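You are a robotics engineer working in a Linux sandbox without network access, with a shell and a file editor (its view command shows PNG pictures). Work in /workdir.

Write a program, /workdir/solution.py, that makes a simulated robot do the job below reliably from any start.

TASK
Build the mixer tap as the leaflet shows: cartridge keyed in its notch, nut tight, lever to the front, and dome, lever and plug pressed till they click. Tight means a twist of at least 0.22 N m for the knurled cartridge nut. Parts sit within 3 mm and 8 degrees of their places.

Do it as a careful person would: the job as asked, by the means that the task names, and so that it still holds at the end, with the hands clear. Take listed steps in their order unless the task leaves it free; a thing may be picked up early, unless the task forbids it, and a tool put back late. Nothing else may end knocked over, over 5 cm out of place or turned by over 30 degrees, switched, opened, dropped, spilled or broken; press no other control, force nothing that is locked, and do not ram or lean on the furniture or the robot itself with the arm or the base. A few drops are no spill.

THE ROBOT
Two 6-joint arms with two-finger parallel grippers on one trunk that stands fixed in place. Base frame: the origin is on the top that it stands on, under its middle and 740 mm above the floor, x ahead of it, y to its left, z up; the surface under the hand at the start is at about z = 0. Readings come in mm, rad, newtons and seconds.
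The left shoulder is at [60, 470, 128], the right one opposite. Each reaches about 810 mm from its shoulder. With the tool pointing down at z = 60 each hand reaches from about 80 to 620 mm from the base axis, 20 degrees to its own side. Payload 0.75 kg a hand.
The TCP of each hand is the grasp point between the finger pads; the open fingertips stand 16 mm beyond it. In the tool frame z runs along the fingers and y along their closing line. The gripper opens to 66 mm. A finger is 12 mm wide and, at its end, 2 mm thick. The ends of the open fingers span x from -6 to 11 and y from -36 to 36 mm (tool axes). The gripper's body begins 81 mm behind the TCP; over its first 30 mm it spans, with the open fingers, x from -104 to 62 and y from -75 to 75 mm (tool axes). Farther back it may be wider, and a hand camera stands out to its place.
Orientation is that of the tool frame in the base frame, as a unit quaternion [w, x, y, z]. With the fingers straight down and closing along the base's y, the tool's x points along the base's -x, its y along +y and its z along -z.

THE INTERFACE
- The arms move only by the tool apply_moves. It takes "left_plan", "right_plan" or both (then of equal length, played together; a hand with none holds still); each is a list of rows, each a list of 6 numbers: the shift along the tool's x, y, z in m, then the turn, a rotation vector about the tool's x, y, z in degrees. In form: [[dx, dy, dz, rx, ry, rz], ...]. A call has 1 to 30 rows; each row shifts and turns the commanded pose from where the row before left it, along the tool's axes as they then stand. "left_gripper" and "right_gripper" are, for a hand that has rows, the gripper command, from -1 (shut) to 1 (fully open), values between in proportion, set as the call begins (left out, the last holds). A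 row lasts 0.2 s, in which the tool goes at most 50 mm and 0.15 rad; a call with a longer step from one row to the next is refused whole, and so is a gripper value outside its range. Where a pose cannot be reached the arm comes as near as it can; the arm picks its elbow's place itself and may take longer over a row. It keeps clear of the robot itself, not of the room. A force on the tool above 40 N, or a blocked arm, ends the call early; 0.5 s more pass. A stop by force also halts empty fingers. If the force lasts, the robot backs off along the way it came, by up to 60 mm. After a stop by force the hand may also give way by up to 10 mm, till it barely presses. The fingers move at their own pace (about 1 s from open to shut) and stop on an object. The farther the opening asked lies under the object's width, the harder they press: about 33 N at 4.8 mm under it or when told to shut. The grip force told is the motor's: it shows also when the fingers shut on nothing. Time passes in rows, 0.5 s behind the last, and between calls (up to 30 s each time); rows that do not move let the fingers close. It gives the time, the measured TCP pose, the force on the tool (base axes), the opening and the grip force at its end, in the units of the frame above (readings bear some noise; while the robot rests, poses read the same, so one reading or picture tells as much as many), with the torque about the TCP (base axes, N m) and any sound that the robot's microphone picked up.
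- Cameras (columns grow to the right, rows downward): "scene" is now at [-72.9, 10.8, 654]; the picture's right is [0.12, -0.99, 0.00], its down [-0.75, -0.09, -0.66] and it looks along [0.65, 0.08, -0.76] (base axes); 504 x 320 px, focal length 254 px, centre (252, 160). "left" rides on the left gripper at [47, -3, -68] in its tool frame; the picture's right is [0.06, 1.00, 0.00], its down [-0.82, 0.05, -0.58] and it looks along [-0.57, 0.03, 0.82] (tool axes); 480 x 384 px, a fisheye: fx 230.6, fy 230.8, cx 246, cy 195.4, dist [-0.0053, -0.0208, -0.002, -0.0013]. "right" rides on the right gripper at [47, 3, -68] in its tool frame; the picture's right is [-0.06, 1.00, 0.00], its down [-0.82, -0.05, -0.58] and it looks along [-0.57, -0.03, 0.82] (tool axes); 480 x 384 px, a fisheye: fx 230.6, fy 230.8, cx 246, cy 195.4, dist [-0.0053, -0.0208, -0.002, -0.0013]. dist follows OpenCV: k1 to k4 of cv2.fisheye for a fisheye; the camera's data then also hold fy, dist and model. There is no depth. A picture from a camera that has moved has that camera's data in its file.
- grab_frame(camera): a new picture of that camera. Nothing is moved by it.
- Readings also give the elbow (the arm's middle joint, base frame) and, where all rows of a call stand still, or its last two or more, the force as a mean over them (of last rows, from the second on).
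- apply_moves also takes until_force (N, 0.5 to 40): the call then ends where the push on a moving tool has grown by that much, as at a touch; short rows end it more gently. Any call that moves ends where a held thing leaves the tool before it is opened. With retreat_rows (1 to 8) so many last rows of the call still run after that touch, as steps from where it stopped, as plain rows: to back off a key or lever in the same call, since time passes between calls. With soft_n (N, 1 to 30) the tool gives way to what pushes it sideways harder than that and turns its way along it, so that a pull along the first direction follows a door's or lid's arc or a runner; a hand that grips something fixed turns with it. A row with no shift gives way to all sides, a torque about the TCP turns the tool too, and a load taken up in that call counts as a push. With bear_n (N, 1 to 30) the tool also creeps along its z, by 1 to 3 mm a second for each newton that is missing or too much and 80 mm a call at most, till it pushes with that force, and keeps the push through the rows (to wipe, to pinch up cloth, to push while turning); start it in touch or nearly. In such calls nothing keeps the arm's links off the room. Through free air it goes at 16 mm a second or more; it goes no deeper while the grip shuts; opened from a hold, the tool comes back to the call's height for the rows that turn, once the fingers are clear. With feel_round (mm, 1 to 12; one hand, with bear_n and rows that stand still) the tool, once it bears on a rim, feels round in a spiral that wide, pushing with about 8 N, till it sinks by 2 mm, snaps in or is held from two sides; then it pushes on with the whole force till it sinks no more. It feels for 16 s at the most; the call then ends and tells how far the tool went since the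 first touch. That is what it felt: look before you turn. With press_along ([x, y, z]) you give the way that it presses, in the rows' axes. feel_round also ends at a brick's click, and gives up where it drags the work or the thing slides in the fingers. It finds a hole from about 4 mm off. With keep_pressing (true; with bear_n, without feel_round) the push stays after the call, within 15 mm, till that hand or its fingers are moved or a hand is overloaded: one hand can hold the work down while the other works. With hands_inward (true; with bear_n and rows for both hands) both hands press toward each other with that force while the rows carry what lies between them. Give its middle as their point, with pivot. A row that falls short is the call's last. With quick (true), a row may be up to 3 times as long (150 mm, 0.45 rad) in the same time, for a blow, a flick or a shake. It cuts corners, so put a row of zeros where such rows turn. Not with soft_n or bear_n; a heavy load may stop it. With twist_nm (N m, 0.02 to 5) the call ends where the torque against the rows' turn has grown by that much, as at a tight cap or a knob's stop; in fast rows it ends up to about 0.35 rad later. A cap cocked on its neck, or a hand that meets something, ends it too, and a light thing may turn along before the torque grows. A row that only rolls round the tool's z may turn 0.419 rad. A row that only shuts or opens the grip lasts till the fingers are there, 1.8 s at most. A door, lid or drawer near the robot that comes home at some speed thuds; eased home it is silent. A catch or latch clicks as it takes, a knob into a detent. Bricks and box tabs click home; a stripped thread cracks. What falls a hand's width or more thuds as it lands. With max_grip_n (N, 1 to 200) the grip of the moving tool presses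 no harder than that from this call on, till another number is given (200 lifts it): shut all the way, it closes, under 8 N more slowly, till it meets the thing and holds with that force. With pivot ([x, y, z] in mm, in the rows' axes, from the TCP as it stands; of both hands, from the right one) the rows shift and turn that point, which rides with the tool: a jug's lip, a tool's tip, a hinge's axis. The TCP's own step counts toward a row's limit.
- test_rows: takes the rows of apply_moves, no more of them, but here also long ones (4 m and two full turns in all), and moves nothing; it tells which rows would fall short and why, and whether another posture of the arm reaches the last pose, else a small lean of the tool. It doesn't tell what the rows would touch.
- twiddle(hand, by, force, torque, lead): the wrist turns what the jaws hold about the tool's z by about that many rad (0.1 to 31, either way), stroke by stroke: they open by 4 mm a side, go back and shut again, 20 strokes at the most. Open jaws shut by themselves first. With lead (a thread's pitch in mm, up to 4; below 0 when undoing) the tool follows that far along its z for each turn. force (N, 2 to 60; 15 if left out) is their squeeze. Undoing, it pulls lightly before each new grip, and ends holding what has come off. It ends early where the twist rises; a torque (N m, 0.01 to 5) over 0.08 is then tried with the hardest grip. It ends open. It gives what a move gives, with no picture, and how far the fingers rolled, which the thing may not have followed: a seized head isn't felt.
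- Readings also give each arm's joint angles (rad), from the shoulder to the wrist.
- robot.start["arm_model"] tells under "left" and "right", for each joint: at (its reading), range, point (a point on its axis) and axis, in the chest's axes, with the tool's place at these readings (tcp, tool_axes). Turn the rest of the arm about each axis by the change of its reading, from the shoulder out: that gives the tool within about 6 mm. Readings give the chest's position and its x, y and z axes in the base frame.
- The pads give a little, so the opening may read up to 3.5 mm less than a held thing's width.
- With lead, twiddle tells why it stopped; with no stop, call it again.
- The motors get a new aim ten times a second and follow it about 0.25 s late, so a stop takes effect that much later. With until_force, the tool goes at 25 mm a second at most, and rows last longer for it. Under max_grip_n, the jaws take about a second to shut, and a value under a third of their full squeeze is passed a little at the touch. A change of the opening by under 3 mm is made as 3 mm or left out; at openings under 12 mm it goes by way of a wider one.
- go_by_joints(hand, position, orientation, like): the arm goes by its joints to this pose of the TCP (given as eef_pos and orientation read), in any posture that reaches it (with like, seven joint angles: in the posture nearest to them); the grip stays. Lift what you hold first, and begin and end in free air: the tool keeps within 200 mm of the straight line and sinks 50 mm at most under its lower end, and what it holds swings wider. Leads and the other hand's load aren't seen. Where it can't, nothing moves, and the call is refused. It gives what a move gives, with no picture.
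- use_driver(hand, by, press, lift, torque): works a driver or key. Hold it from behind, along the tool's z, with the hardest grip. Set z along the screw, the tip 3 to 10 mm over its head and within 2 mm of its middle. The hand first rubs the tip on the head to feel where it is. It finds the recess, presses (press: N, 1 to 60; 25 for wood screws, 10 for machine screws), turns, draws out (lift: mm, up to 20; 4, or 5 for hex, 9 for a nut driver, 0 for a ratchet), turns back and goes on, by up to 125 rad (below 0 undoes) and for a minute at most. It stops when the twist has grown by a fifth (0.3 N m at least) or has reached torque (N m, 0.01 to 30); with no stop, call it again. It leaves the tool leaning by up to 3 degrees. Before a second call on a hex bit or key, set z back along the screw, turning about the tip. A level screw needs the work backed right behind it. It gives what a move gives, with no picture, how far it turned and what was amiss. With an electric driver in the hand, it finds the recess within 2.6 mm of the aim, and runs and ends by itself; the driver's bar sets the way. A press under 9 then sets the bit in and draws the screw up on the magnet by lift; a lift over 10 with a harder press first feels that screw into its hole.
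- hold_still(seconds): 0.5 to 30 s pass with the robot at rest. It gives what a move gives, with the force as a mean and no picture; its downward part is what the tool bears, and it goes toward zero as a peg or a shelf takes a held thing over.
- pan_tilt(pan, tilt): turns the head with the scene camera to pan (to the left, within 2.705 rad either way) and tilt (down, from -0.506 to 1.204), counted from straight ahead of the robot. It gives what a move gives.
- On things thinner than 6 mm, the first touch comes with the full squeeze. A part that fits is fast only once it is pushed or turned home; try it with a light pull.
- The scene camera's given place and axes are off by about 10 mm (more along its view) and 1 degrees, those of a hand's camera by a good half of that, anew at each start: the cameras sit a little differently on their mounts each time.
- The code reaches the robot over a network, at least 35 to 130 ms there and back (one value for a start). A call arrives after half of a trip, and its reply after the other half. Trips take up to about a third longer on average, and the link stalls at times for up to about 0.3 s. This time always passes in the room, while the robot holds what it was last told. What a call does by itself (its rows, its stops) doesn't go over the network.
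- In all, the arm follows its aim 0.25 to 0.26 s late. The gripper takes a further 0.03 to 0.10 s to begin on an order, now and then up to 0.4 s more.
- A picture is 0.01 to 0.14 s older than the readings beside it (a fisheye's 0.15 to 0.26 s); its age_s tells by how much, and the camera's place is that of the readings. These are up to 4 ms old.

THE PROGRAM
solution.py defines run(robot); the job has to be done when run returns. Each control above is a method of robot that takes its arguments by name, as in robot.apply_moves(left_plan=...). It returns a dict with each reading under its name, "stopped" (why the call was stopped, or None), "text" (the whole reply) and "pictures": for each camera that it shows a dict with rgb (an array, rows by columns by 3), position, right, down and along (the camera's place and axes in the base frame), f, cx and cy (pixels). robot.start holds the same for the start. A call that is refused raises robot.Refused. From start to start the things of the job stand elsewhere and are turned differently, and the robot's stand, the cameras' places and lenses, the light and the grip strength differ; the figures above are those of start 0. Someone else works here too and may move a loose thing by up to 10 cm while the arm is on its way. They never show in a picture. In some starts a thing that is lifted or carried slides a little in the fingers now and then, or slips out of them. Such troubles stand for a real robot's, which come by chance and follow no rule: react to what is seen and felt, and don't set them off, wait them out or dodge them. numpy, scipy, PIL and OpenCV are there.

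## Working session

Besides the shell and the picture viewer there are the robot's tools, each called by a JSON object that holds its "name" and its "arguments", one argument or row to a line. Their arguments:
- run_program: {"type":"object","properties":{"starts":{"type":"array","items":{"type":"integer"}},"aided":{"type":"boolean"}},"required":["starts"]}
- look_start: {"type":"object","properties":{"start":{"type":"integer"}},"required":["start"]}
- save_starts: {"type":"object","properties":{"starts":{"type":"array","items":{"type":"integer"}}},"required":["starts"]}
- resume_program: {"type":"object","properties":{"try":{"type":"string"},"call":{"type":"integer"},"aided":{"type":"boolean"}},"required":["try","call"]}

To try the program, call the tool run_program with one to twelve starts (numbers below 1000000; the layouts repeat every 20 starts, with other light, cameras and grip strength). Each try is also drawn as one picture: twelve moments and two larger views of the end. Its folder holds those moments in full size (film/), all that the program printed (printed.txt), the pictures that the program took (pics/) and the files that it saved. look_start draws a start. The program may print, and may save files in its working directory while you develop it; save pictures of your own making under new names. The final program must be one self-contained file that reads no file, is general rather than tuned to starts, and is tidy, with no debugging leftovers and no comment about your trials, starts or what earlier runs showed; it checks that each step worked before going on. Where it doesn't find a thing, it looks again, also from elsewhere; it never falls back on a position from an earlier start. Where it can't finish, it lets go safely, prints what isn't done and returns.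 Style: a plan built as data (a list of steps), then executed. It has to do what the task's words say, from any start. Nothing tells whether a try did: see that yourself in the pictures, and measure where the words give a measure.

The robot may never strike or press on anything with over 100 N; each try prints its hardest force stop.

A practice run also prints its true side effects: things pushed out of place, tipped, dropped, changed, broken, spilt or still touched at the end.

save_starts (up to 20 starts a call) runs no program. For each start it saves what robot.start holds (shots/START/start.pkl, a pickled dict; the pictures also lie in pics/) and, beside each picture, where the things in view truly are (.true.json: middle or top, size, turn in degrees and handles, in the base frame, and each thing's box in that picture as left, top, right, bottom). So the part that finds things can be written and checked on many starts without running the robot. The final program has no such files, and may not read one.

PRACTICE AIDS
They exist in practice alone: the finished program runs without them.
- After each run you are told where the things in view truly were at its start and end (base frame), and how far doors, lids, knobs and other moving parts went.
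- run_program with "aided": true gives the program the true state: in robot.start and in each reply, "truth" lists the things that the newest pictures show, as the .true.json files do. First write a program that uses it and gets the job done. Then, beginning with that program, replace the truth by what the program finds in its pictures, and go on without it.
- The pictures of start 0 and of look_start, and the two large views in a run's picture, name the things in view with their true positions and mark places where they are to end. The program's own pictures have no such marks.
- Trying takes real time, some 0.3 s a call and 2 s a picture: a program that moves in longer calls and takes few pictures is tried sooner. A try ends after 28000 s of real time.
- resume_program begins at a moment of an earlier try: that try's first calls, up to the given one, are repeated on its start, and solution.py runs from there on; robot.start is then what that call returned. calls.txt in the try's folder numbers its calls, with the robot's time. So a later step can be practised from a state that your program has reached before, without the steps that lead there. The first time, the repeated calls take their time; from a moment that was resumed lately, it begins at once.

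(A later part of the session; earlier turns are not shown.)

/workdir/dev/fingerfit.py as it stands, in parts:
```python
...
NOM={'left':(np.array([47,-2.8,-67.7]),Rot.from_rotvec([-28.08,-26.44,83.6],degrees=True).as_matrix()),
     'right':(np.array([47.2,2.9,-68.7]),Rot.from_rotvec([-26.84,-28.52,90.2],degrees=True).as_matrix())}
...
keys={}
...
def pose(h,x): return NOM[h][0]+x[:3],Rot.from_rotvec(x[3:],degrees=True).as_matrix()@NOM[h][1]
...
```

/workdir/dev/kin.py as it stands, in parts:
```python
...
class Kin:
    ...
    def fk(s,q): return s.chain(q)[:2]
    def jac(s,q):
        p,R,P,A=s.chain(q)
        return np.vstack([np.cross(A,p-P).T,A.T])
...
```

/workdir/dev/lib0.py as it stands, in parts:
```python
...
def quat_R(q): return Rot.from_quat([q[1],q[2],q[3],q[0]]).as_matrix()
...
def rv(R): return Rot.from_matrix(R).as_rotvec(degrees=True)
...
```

View /tmp/a.png

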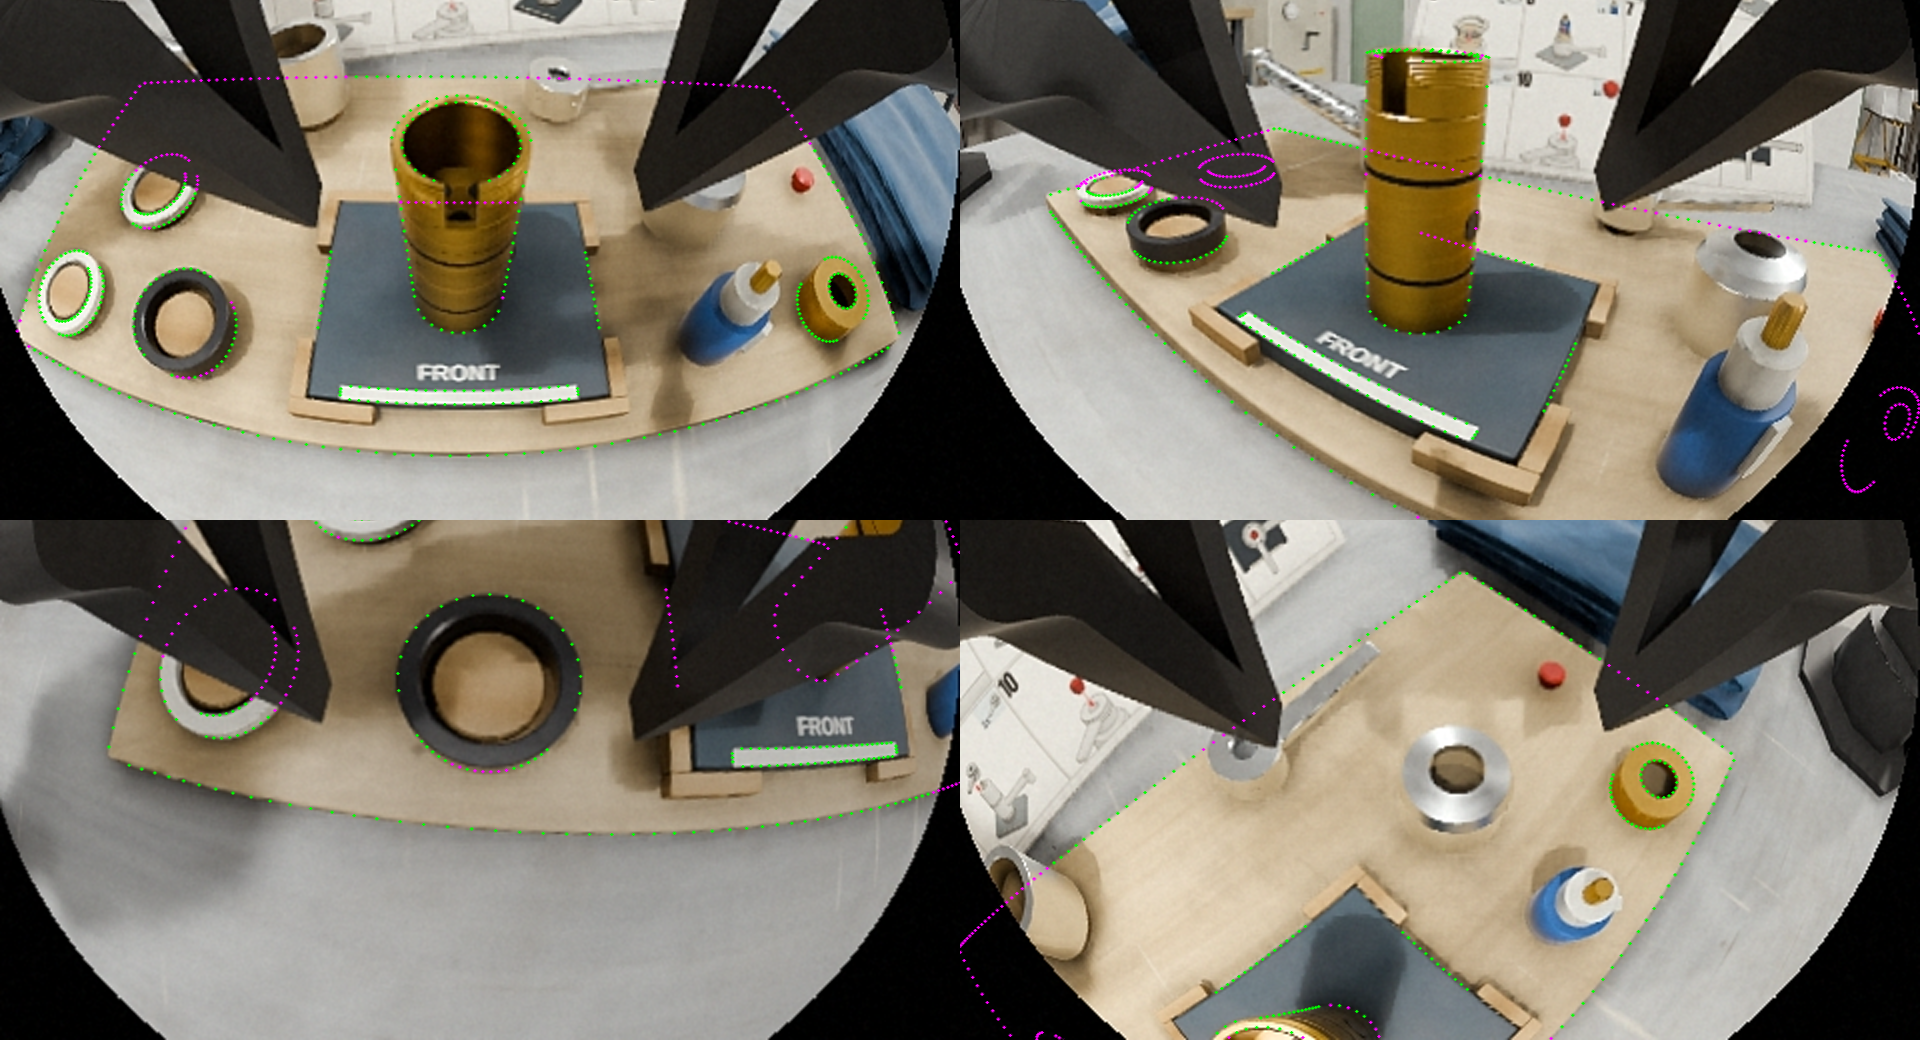

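```bash
cd /workdir/dev; cat > err1.py <<'EOF'
from ba import *
from kin import *
from fingerfit import NOM,pose
from scipy.optimize import least_squares
S=pickle.load(open('../runs/004_start0/shots.pkl','rb'))+pickle.load(open('../runs/005_start0/shots.pkl','rb'))
ids,poses,D=pickle.load(open('ba1.pkl','rb'));m,X,keys=pickle.load(open('finger.pkl','rb'))
st=pickle.load(open('../shots/0/start.pkl','rb'))
for h in('right','left'):
    K=Kin(st['arm_model'][h]);data=[]
    mp,mR=pose(h,X[keys[0,h]]);mp=mp-[0,0,1.1]
    for i,(p,R) in zip(ids,poses):
        s=S[i]
        if s['hand']!=h:continue
        r=s['r'];q=np.array(r[h+'_joint angles'])[J];pr=np.array(r[h+'_eef_pos']);Rr=quat_R(r[h+'_orientation'])
        Rt=R@mR.T;pt=p-Rt@mp
        dq=np.linalg.solve(K.jac(q),np.r_[pt-pr,np.radians(rv(Rt@Rr.T))])
        print(h[0],i,'q',q,'dp',(pt-pr).round(1),'dr',rv(Rt@Rr.T).round(1),'tool',rv(Rr.T@Rt).round(1),'dq',np.degrees(dq).round(1),'F',r[h+'_ft_force'])
        data.append((q,pr,Rr,pt,Rt))
    def res(v,kind):
        o=[]
        for q,pr,Rr,pt,Rt in data:
            Jm=K.jac(q);d=Jm@np.radians(v[:6])
            if kind>=1: d=d+np.r_[Rr@v[6:9],Rr@np.radians(v[9:12])]
            if kind>=2: d=d+np.r_[v[12:15],np.radians(v[15:18])]
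            o.append(np.r_[pt-pr-d[:3],(rv(Rt@Rr.T)-np.degrees(d[3:]))*3])
        return np.r_[np.concatenate(o),v*.05]
    for kind in(0,1,2):
        f=least_squares(res,np.zeros(18),args=(kind,));print(kind,f.x,'rms',np.sqrt((f.fun[:-18].reshape(-1,6)**2).mean(0))/[1,1,1,3,3,3])
EOF
python3 err1.py
```

```text
r 0 q [ 1.3   0.5   1.07 -0.17  1.51  1.31] dp [ 5.2 -2.9  0.9] dr [-2.  -1.4  2.3] tool [ 1.6 -1.4 -2.6] dq [ 0.   0.7 -1.1 -1.7  1.6 -2.6] F [1.0, 0.5, 0.7]
r 1 q [1.05 0.89 0.42 0.37 2.03 1.19] dp [ 2.8 -3.8 -1.7] dr [-1.2 -0.9  2.3] tool [ 1.9 -1.  -1.6] dq [ 0.2  1.8 -3.3 -1.5  2.8 -1.6] F [6.7, 11.6, 2.3]
r 2 q [ 1.48  0.19  1.87 -0.77  0.83  1.42] dp [6.2 0.5 3.2] dr [-2.  -2.5  2.4] tool [ 0.9 -1.2 -3.7] dq [-0.2  0.2 -0.4 -1.7  0.7 -2.8] F [-0.2, 0.6, 3.2]
r 3 q [ 1.1   0.29  1.4   0.02  1.26 -0.48] dp [ 3.6 -3.4 -1. ] dr [-2.2 -1.4  2.9] tool [ 0.9  2.  -3.2] dq [ 0.1  0.7 -1.  -1.8  1.7 -2.5] F [1.2, 0.7, 2.6]
r 4 q [0.95 0.3  1.58 0.31 1.48 0.89] dp [ 3.2 -4.  -1.1] dr [-1.4 -0.6  3.5] tool [ 2.6 -0.6 -2.8] dq [ 0.2  0.9 -1.3 -2.   1.9 -2.3] F [0.8, 1.6, 2.7]
r 5 q [ 1.29 -0.07  2.17 -0.4   0.77  0.93] dp [ 5.7 -1.6  0.6] dr [-2.3 -1.8  3.1] tool [ 1.4 -0.2 -4. ] dq [-0.3  0.4 -0.5 -1.3  1.  -3.4] F [0.6, 0.3, 3.3]
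r 6 q [0.93 0.02 2.09 0.11 1.09 0.88] dp [ 3.8 -4.1 -0.6] dr [-1.8 -0.5  3.7] tool [ 2.2 -0.4 -3.5] dq [ 0.   0.7 -0.8 -1.9  1.5 -2.6] F [1.1, 0.8, 3.1]
r 16 q [ 1.11  0.41  1.27 -0.1   1.47  2.29] dp [ 4.6 -2.4  0.9] dr [-2.1 -0.9  2.9] tool [-0.3 -2.2 -3. ] dq [ 0.1  0.9 -1.4 -1.8  1.8 -2.8] F [4.1, 8.3, 1.0]
r 17 q [ 1.16  0.5   0.97 -0.1   1.61  0.09] dp [ 3.9 -2.4  0.2] dr [-2.2 -1.2  2.3] tool [ 2.   1.  -2.6] dq [ 0.2  1.  -1.6 -1.9  1.8 -2.5] F [-1.6, -4.4, -1.1]
r 18 q [ 1.04  0.38  1.18 -0.05  1.61  1.82] dp [ 3.6 -2.7  0.8] dr [-2.1 -1.1  2.6] tool [ 0.6 -2.3 -2.6] dq [ 0.3  0.8 -1.3 -2.1  1.6 -2.4] F [1.0, 4.7, -0.3]
r 19 q [ 1.18  0.41  1.21 -0.12  1.54  2.1 ] dp [ 4.8 -3.4  1.2] dr [-2.1 -1.1  2.6] tool [ 0.1 -2.2 -2.7] dq [ 0.1  0.6 -1.  -1.9  1.6 -2.6] F [0.4, 1.7, 2.3]
r 20 q [ 1.08  0.36  1.14  0.03  1.55 -0.1 ] dp [ 3.2 -3.3 -0.5] dr [-2.2 -1.2  2.5] tool [ 1.7  1.6 -2.6] dq [ 0.3  0.8 -1.3 -1.9  1.8 -2.3] F [-1.7, -2.9, -3.1]
r 21 q [ 1.12  0.36  1.31 -0.13  1.36  0.6 ] dp [ 4.1 -2.7  0.1] dr [-2.4 -1.2  2.6] tool [ 2.2  0.1 -3. ] dq [ 0.2  0.8 -1.2 -1.8  1.7 -2.5] F [0.9, 1.3, 0.2]
r 22 q [ 1.21  0.7   0.53 -0.17  1.92  1.5 ] dp [ 3.9 -3.4  0.6] dr [-2.  -0.8  1.7] tool [ 1.3 -1.5 -1.9] dq [ 0.   1.3 -2.4 -1.8  2.2 -2.6] F [-3.0, -11.4, -5.1]
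r 23 q [ 1.09  0.24  1.46 -0.02  1.19  0.14] dp [ 4.  -2.8 -1.1] dr [-2.2 -1.4  2.8] tool [ 1.7  1.  -3.3] dq [ 0.1  0.7 -1.  -1.6  1.5 -2.7] F [2.8, 7.4, 1.8]
r 24 q [ 1.21  0.63  0.69 -0.04  1.9   1.84] dp [ 4.9 -3.4  0.7] dr [-1.7 -1.   2.1] tool [ 0.6 -1.9 -2. ] dq [ 0.   0.9 -1.7 -1.8  1.9 -2.6] F [-4.3, -11.4, -4.2]
r 25 q [ 1.2   0.19  1.53 -0.21  1.24  0.53] dp [ 4.9 -2.9  0.4] dr [-2.5 -1.5  2.4] tool [ 2.1  0.2 -3.1] dq [ 0.1  0.6 -0.9 -1.8  1.5 -2.5] F [2.6, 7.5, 1.0]
r 26 q [ 1.19  0.21  1.52 -0.21  1.24  1.03] dp [ 5.  -2.4  0.8] dr [-2.4 -1.6  2.5] tool [ 1.9 -1.  -3.1] dq [ 0.1  0.6 -0.9 -1.9  1.5 -2.4] F [-2.8, -5.9, -1.2]
r 27 q [ 1.25  0.59  0.85 -0.16  1.7   2.18] dp [ 4.8 -3.5  1.3] dr [-1.9 -1.2  2.2] tool [-0.2 -2.  -2.3] dq [ 0.   0.6 -1.1 -1.8  1.5 -2.6] F [-3.4, -10.9, -4.0]
0 [ 0.12  0.57 -0.87 -1.84  1.44 -2.51  0.    0.    0.    0.    0.    0.    0.    0.    0.    0.    0.    0.  ] rms [0.56 0.74 0.58 0.18 0.13 0.14]
1 [ 0.14  0.52 -0.75 -1.91  1.38 -2.59 -0.17  0.41 -0.2  -0.01  0.12  0.11  0.    0.    0.    0.    0.    0.  ] rms [0.55 0.71 0.54 0.16 0.11 0.12]
2 [ 0.65 -0.01 -0.09 -2.01  1.38 -0.6  -0.06  0.26  0.6  -0.01  0.08 -1.28  4.69  1.17  0.01  0.05  0.09  0.11] rms [0.3  0.4  0.21 0.07 0.08 0.1 ]
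l 11 q [1.02 0.17 1.86 0.15 1.19 0.96] dp [0.2 3.  0.5] dr [0.2 0.8 1.3] tool [ 0.   0.8 -1.3] dq [-0.6 -0.2  0.3  0.7  0.5  0.4] F [1.0, -0.8, 2.8]
l 12 q [ 1.11 -0.17  2.34 -0.2   0.88  1.23] dp [0.4 4.3 0.3] dr [0.1 0.7 1.3] tool [-0.3  0.7 -1.3] dq [-0.9 -0.4  0.2  0.8  0.6 -0.1] F [-0.4, -0.8, 3.1]
l 13 q [0.68 0.81 0.73 0.29 1.95 0.74] dp [0.2 1.8 2.7] dr [0.1 0.8 0.7] tool [ 0.2  0.8 -0.7] dq [-0.4  0.2 -0.6  0.6  0.9  0.7] F [11.0, -8.0, 0.2]
l 28 q [ 1.29  0.45  1.21 -0.25  1.57  1.68] dp [1.4 4.1 0.5] dr [-0.   0.4  1.2] tool [-0.4  0.5 -1.1] dq [-0.5 -0.5  0.6  0.5  0.1  0.6] F [2.8, -8.3, 1.5]
l 29 q [ 1.07  0.42  1.04  0.01  1.46 -0.01] dp [0.4 2.6 0.1] dr [0.2 1.  1.1] tool [ 0.5  0.6 -1.2] dq [-0.4 -0.  -0.1  0.6  0.7  0.7] F [-3.7, 7.0, -3.2]
l 30 q [ 1.14  0.14  1.5  -0.21  1.36  0.71] dp [ 0.4  3.8 -0.8] dr [-0.1  0.6  1.2] tool [ 0.1  0.6 -1.2] dq [-0.5 -0.3  0.5  0.5  0.2  0.6] F [2.8, -6.4, 1.3]
l 31 q [ 1.13  0.54  0.95 -0.22  1.77  2.3 ] dp [0.2 3.6 0.2] dr [0.2 0.2 1. ] tool [-0.5 -0.2 -0.9] dq [-0.3 -0.4  0.7  0.1  0.2  0.7] F [-4.6, 8.3, -3.3]
l 32 q [ 1.01  0.41  1.12 -0.01  1.68  2.14] dp [-0.3  2.3  0.6] dr [0.4 0.3 1. ] tool [-0.5 -0.2 -1. ] dq [-0.2 -0.1  0.   0.1  0.6  0.8] F [5.3, -7.9, 2.5]
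l 33 q [ 1.1   0.48  1.07 -0.1   1.52  1.53] dp [1.  3.2 0.2] dr [0.  0.7 1.2] tool [-0.4  0.6 -1.2] dq [-0.5 -0.2  0.2  0.6  0.4  0.7] F [-1.4, 2.8, -0.2]
l 34 q [ 1.2   0.23  1.44 -0.28  1.45  1.43] dp [ 0.7  3.9 -0.3] dr [-0.   0.5  1.2] tool [-0.4  0.5 -1.2] dq [-0.5 -0.3  0.4  0.5  0.3  0.7] F [2.4, -7.1, 1.4]
l 35 q [ 1.27  0.55  0.83 -0.36  1.75  1.39] dp [ 1.8  4.  -0.2] dr [-0.2  0.6  1. ] tool [-0.3  0.7 -1. ] dq [-0.6 -0.6  0.8  0.7 -0.   0.6] F [-2.7, 9.5, -4.8]
l 36 q [1.01 0.37 1.26 0.02 1.41 0.24] dp [0.1 3.  0.1] dr [-0.   1.   1.1] tool [ 0.6  0.6 -1.2] dq [-0.5 -0.2  0.3  0.8  0.4  0.5] F [4.7, -6.8, 1.9]
l 37 q [ 1.1   0.27  1.28 -0.05  1.43  0.06] dp [ 0.6  3.  -0.2] dr [0.3 1.1 1.3] tool [ 0.6  0.8 -1.3] dq [-0.5  0.1 -0.2  0.7  0.9  0.7] F [2.5, -4.7, 0.0]
l 38 q [ 1.29  0.43  1.21 -0.32  1.57  1.85] dp [1.4 4.  0.3] dr [0.1 0.4 1.1] tool [-0.6  0.3 -1. ] dq [-0.5 -0.4  0.5  0.4  0.3  0.6] F [-2.1, 7.5, -2.1]
l 39 q [ 1.07  0.42  1.03 -0.04  1.63  1.71] dp [ 0.4  3.2 -0.5] dr [0.  0.5 1. ] tool [-0.3  0.3 -1. ] dq [-0.4 -0.4  0.7  0.4 -0.   0.6] F [-3.6, 5.1, -4.0]
0 [-0.45 -0.24  0.29  0.51  0.39  0.63  0.    0.    0.    0.    0.    0.    0.    0.    0.    0.    0.    0.  ] rms [0.42 0.56 0.41 0.13 0.2  0.09]
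1 [-0.39 -0.14  0.16  0.45  0.6  -0.54 -0.41  0.01 -0.01  0.26  0.01 -1.23  0.    0.    0.    0.    0.    0.  ] rms [0.29 0.58 0.42 0.09 0.1  0.1 ]
2 [-0.14 -0.18  0.35  0.59  0.68 -0.29 -0.13  0.12  0.69  0.26  0.02 -1.21  2.89  0.21  1.45 -0.1  -0.22  0.01] rms [0.27 0.26 0.32 0.09 0.11 0.09]
```

```bash
cd /workdir/dev; python3 -c "
import pickle
from kin import *
from lib0 import *
st=pickle.load(open('../shots/0/start.pkl','rb'))
K={h:Kin(st['arm_model'][h]) for h in('left','right')}
L=pickle.load(open('../runs/005_start0/log.pkl','rb'))
prev=None
f=lambda v,w=5,d=1:' '.join(f'{x:{w}.{d}f}' for x in v)
for i,l in enumerate(L):
    if l['h']!='left':continue
    k=K['left'];q=l['q'];Jm=k.jac(q)[:3];q=q+np.linalg.solve(Jm.T@Jm/.01+np.eye(6)/.0005**2,Jm.T@(np.array(l['p'])-k.fk(q)[0])/.01);l['q']=q
    if prev is not None and (l['tag']=='rand' or i%2): print(l['tag'],'dq',f((q-prev['q'])*1000,5,0),'| e',f((l['qc']-q)*1000,5,1),'| q',f(q,5,2))
    prev=l
"

```

```text
wait dq     0     1    -2     0     1    -0 | e  -0.7   7.8   0.4   3.7  -0.3  -3.3 | q  1.13  0.56  0.83 -0.00  1.74  1.14
step0 dq    -1     6    -7    -0     2    -0 | e  -5.8   8.0  -3.2   3.8   2.1  -8.6 | q  1.13  0.57  0.82 -0.00  1.75  1.14
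step0 dq    -5    11   -18     0     7    -5 | e  -4.5   7.4  -2.3   3.8   1.9  -9.2 | q  1.12  0.59  0.79 -0.00  1.76  1.13
step0 dq    -5    11   -21    -0     9    -6 | e  -5.7   8.0  -0.3   4.3  -0.6  -8.7 | q  1.11  0.60  0.76 -0.00  1.77  1.11
step0 dq    -4    10   -16    -0     6    -3 | e  -5.8   7.4   0.6   4.0  -0.7  -9.0 | q  1.10  0.62  0.73 -0.00  1.78  1.10
step0 dq     4     0    12    -0    -2     3 | e   0.9  -9.7  17.4   4.1 -11.0  -1.7 | q  1.11  0.62  0.75 -0.00  1.78  1.11
step0 dq     6    -0    15     0    -5     7 | e   0.0 -25.1  11.4   3.6  -8.7  -2.2 | q  1.12  0.62  0.78 -0.00  1.77  1.12
step0 dq     4    -7    18    -0    -7     5 | e   2.1 -32.8  12.6   3.8  -8.6  -1.6 | q  1.13  0.61  0.80 -0.00  1.76  1.13
step0 dq     6   -11    20     0    -9     5 | e   2.5 -33.5  14.5   3.7 -10.0   0.1 | q  1.14  0.60  0.82 -0.00  1.75  1.14
step0 dq     4    -7    10     0    -4     5 | e   0.9 -30.7  11.0   3.5  -8.2  -1.1 | q  1.15  0.58  0.85 -0.00  1.74  1.15
step0 dq     4    -7    12    -0    -5     5 | e   1.6 -27.8   4.8   3.8  -7.3  -2.2 | q  1.16  0.57  0.88 -0.00  1.73  1.16
step0 dq    -4    -0   -12     1     2    -3 | e  -5.8 -13.6  -5.6   3.6   1.4 -10.1 | q  1.16  0.56  0.87 -0.00  1.73  1.16
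step0 dq    -6    -0   -14    -0     5    -7 | e  -5.6  -0.4  -8.8   4.0   4.0  -8.9 | q  1.14  0.56  0.85 -0.00  1.73  1.15
step1 dq    -5     0    13    -0    -4    -5 | e  -4.3  -8.6   2.8   4.1  -2.9  -7.8 | q  1.14  0.57  0.85 -0.00  1.74  1.14
step1 dq    -2    -5    26    -0   -10    -2 | e  -4.4 -31.2   9.3   4.1  -6.5  -8.9 | q  1.13  0.56  0.89 -0.00  1.72  1.13
step1 dq    -3   -14    23     0    -9    -4 | e  -5.2 -29.3   7.9   3.9  -6.9  -9.2 | q  1.13  0.53  0.94 -0.00  1.70  1.13
step1 dq    -4   -11    18    -0    -8    -5 | e  -5.0 -28.6   8.6   6.1  -7.8  -7.5 | q  1.12  0.51  0.98 -0.01  1.69  1.12
step1 dq     1    -0   -19     0     5     0 | e  -0.2  -2.4  -8.2   5.8   3.1  -2.2 | q  1.12  0.50  0.95 -0.01  1.69  1.12
step1 dq     4    11   -25    -0     8     3 | e   0.2  12.9  -9.4   5.9   4.6  -1.9 | q  1.13  0.52  0.91 -0.01  1.71  1.13
step1 dq     1    15   -28     0    14    -0 | e   1.4  11.5  -7.1   5.6   2.3  -0.8 | q  1.13  0.55  0.86 -0.00  1.73  1.13
step1 dq     3    18   -33     0    15     3 | e   2.5  12.1  -6.9   5.6   2.8  -0.8 | q  1.13  0.57  0.81 -0.00  1.75  1.14
step1 dq     3    18   -30    -0    13     3 | e   0.7  13.1 -11.6   5.8   5.1  -0.8 | q  1.14  0.61  0.76 -0.01  1.77  1.14
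step1 dq     4    17   -31    -0    13     2 | e   0.5  11.2  -7.8   5.8   3.1  -0.0 | q  1.14  0.64  0.69 -0.01  1.80  1.14
step1 dq    -1    -1    36     0   -16    -0 | e  -2.7 -23.5  -1.9   5.6   0.2  -4.8 | q  1.14  0.64  0.75 -0.00  1.78  1.15
step1 dq    -2   -17    28     0   -12    -2 | e  -4.5 -28.6   2.0   5.6  -2.9  -7.8 | q  1.14  0.61  0.80 -0.00  1.76  1.14
step2 dq    -0    -1    -5    -0     7     0 | e  -4.3 -24.0  -8.7   5.9   3.0  -7.3 | q  1.14  0.60  0.82 -0.01  1.75  1.14
step2 dq    -0    -1   -19    -0    12    -0 | e  -3.3 -16.0 -11.0   5.5   4.8  -7.2 | q  1.14  0.60  0.79 -0.00  1.78  1.14
step2 dq     0    -0   -17     0    14     0 | e  -3.5  -7.5  -5.2   5.4   2.3  -7.2 | q  1.14  0.60  0.75 -0.00  1.81  1.14
step2 dq    -0     1   -22    -0    15     0 | e  -3.1   1.9  -4.7   5.6   2.0  -7.2 | q  1.14  0.60  0.71 -0.00  1.83  1.14
step2 dq    -0    -0    24    -0   -17    -0 | e  -2.9  -7.6   8.4   5.7  -7.0  -7.2 | q  1.14  0.60  0.74 -0.00  1.81  1.14
step2 dq     0    -1    14     0   -11     0 | e  -3.0 -15.5   9.7   5.6  -7.9  -7.2 | q  1.14  0.60  0.77 -0.00  1.79  1.14
step2 dq    -0    -0    13    -0   -12    -0 | e  -2.8 -21.5   5.6   5.7  -4.8  -7.3 | q  1.14  0.60  0.81 -0.00  1.76  1.14
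step2 dq     0    -0    13     0   -11    -0 | e  -2.8 -26.6  13.3   5.7 -10.0  -7.3 | q  1.14  0.60  0.83 -0.00  1.74  1.14
step2 dq     0    -1    19     0   -14    -0 | e  -2.5 -29.5   8.5   5.8  -7.6  -7.3 | q  1.14  0.59  0.86 -0.01  1.72  1.14
step2 dq    -0    -1    14    -0   -12    -0 | e  -2.4 -32.2   9.0   5.8  -5.8  -7.3 | q  1.14  0.59  0.89 -0.01  1.69  1.14
step2 dq    -0    -0   -10    -0     9     0 | e  -2.4 -27.1  -4.6   5.9   2.7  -7.3 | q  1.14  0.59  0.87 -0.01  1.71  1.14
step2 dq    -0    -0   -18    -0    14    -0 | e  -2.6 -21.1  -3.9   5.8   1.6  -7.3 | q  1.14  0.59  0.85 -0.01  1.73  1.14
rand dq   155  -141   374  -248  -170   539 | e  -0.9 -23.5   0.7   5.3  -1.7  -3.4 | q  1.29  0.45  1.21 -0.25  1.57  1.68
rand dq  -221   -25  -174   258  -110 -1686 | e  -6.1  12.9  -8.0   9.9   3.5  -7.5 | q  1.07  0.42  1.04  0.01  1.46 -0.01
rand dq    71  -277   464  -216  -103   719 | e   4.0 -18.6   4.7  -2.5  -2.1   3.6 | q  1.14  0.15  1.50 -0.21  1.36  0.71
rand dq   -10   397  -555    -9   411  1588 | e  -4.7  15.0 -11.2   6.0   3.9  -1.5 | q  1.13  0.54  0.95 -0.22  1.77  2.30
rand dq  -118  -128   175   213   -91  -164 | e  -5.8 -19.7  -3.0   8.2   3.0  -8.9 | q  1.01  0.41  1.12 -0.01  1.68  2.14
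rand dq    92    66   -45   -89  -157  -607 | e   2.6  14.3 -10.2   0.2  -0.4  -7.7 | q  1.10  0.48  1.08 -0.10  1.52  1.53
rand dq    96  -253   365  -188   -67   -98 | e  -2.2 -19.6   1.0   5.6  -2.1 -13.2 | q  1.20  0.23  1.44 -0.28  1.45  1.43
rand dq    71   323  -614   -77   296   -42 | e  -5.9  15.7 -13.7   5.8   7.0  -8.2 | q  1.27  0.55  0.83 -0.36  1.75  1.39
rand dq  -260  -176   429   380  -333 -1150 | e  -3.0 -25.2   6.6   5.6  -6.7  -0.2 | q  1.01  0.37  1.26  0.02  1.41  0.24
rand dq    85  -103    26   -73    19  -178 | e   1.5 -22.0   5.0   1.6   1.1  -2.4 | q  1.10  0.27  1.28 -0.05  1.43  0.06
rand dq   191   156   -75  -262   139  1787 | e  -0.5   8.9  -2.0   5.2  -2.9  -0.8 | q  1.29  0.43  1.21 -0.32  1.57  1.85
rand dq  -221    -3  -180   271    58  -136 | e  -6.3   4.8 -12.1   7.7   7.3  -6.5 | q  1.07  0.42  1.03 -0.05  1.63  1.71
rand dq   204    29   -41  -137    12  -134 | e  -2.4  11.3  -9.6   5.3   3.2  -5.5 | q  1.27  0.45  0.99 -0.18  1.64  1.58
rand dq  -103    -1    25     4   -14  -517 | e  -8.5   9.6   0.5   3.7   0.5  -8.2 | q  1.17  0.45  1.01 -0.18  1.63  1.06
rand dq    45     1   159    40    54   904 | e  -1.0 -22.0  -3.5   7.0   9.9   0.4 | q  1.21  0.45  1.17 -0.14  1.68  1.96
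rand dq   -74  -240   216    65  -133  -871 | e  -6.5 -18.8   2.8   8.4  -2.8  -6.3 | q  1.14  0.21  1.39 -0.07  1.55  1.09
rand dq   -10    96   -13  -142   -44   869 | e  -4.0  14.2  -9.3   3.5   3.7  -4.5 | q  1.13  0.31  1.37 -0.22  1.50  1.96
rand dq  -137    -2   -89   227   -44 -1162 | e  -5.4  14.5 -15.8   8.3  11.9  -7.4 | q  0.99  0.31  1.28  0.01  1.46  0.80
rand dq    45   -19     1   -17    42  -192 | e  -0.2 -17.0  -5.1   5.1   4.3  -9.5 | q  1.04  0.29  1.29 -0.01  1.50  0.61
rand dq    69   -21    97    49  -207  -455 | e  -1.5 -18.0  -5.0  12.2   4.5 -16.1 | q  1.11  0.27  1.38  0.04  1.29  0.15
rand dq   -49    97  -121  -116   289  1401 | e  -5.0  18.9 -17.5   8.6  14.5  -2.8 | q  1.06  0.36  1.26 -0.07  1.58  1.56
rand dq    43   289  -645   -50   423   662 | e  -2.1  17.7 -19.8   5.8  10.0  -0.9 | q  1.10  0.65  0.62 -0.12  2.01  2.22
rand dq    40   -92   248  -129  -206  -622 | e  -1.9 -28.9   8.4   2.9  -7.4  -7.7 | q  1.14  0.56  0.86 -0.25  1.80  1.59
rand dq   -10  -136   290   238  -406 -1501 | e  -4.6 -14.8   3.7  10.9  -2.7 -12.0 | q  1.13  0.43  1.15 -0.01  1.39  0.09
rand dq    -1     6    -1   -51   258  2096 | e  -3.7  13.8  -3.6   8.2   4.5  -4.1 | q  1.13  0.43  1.15 -0.07  1.65  2.19
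```

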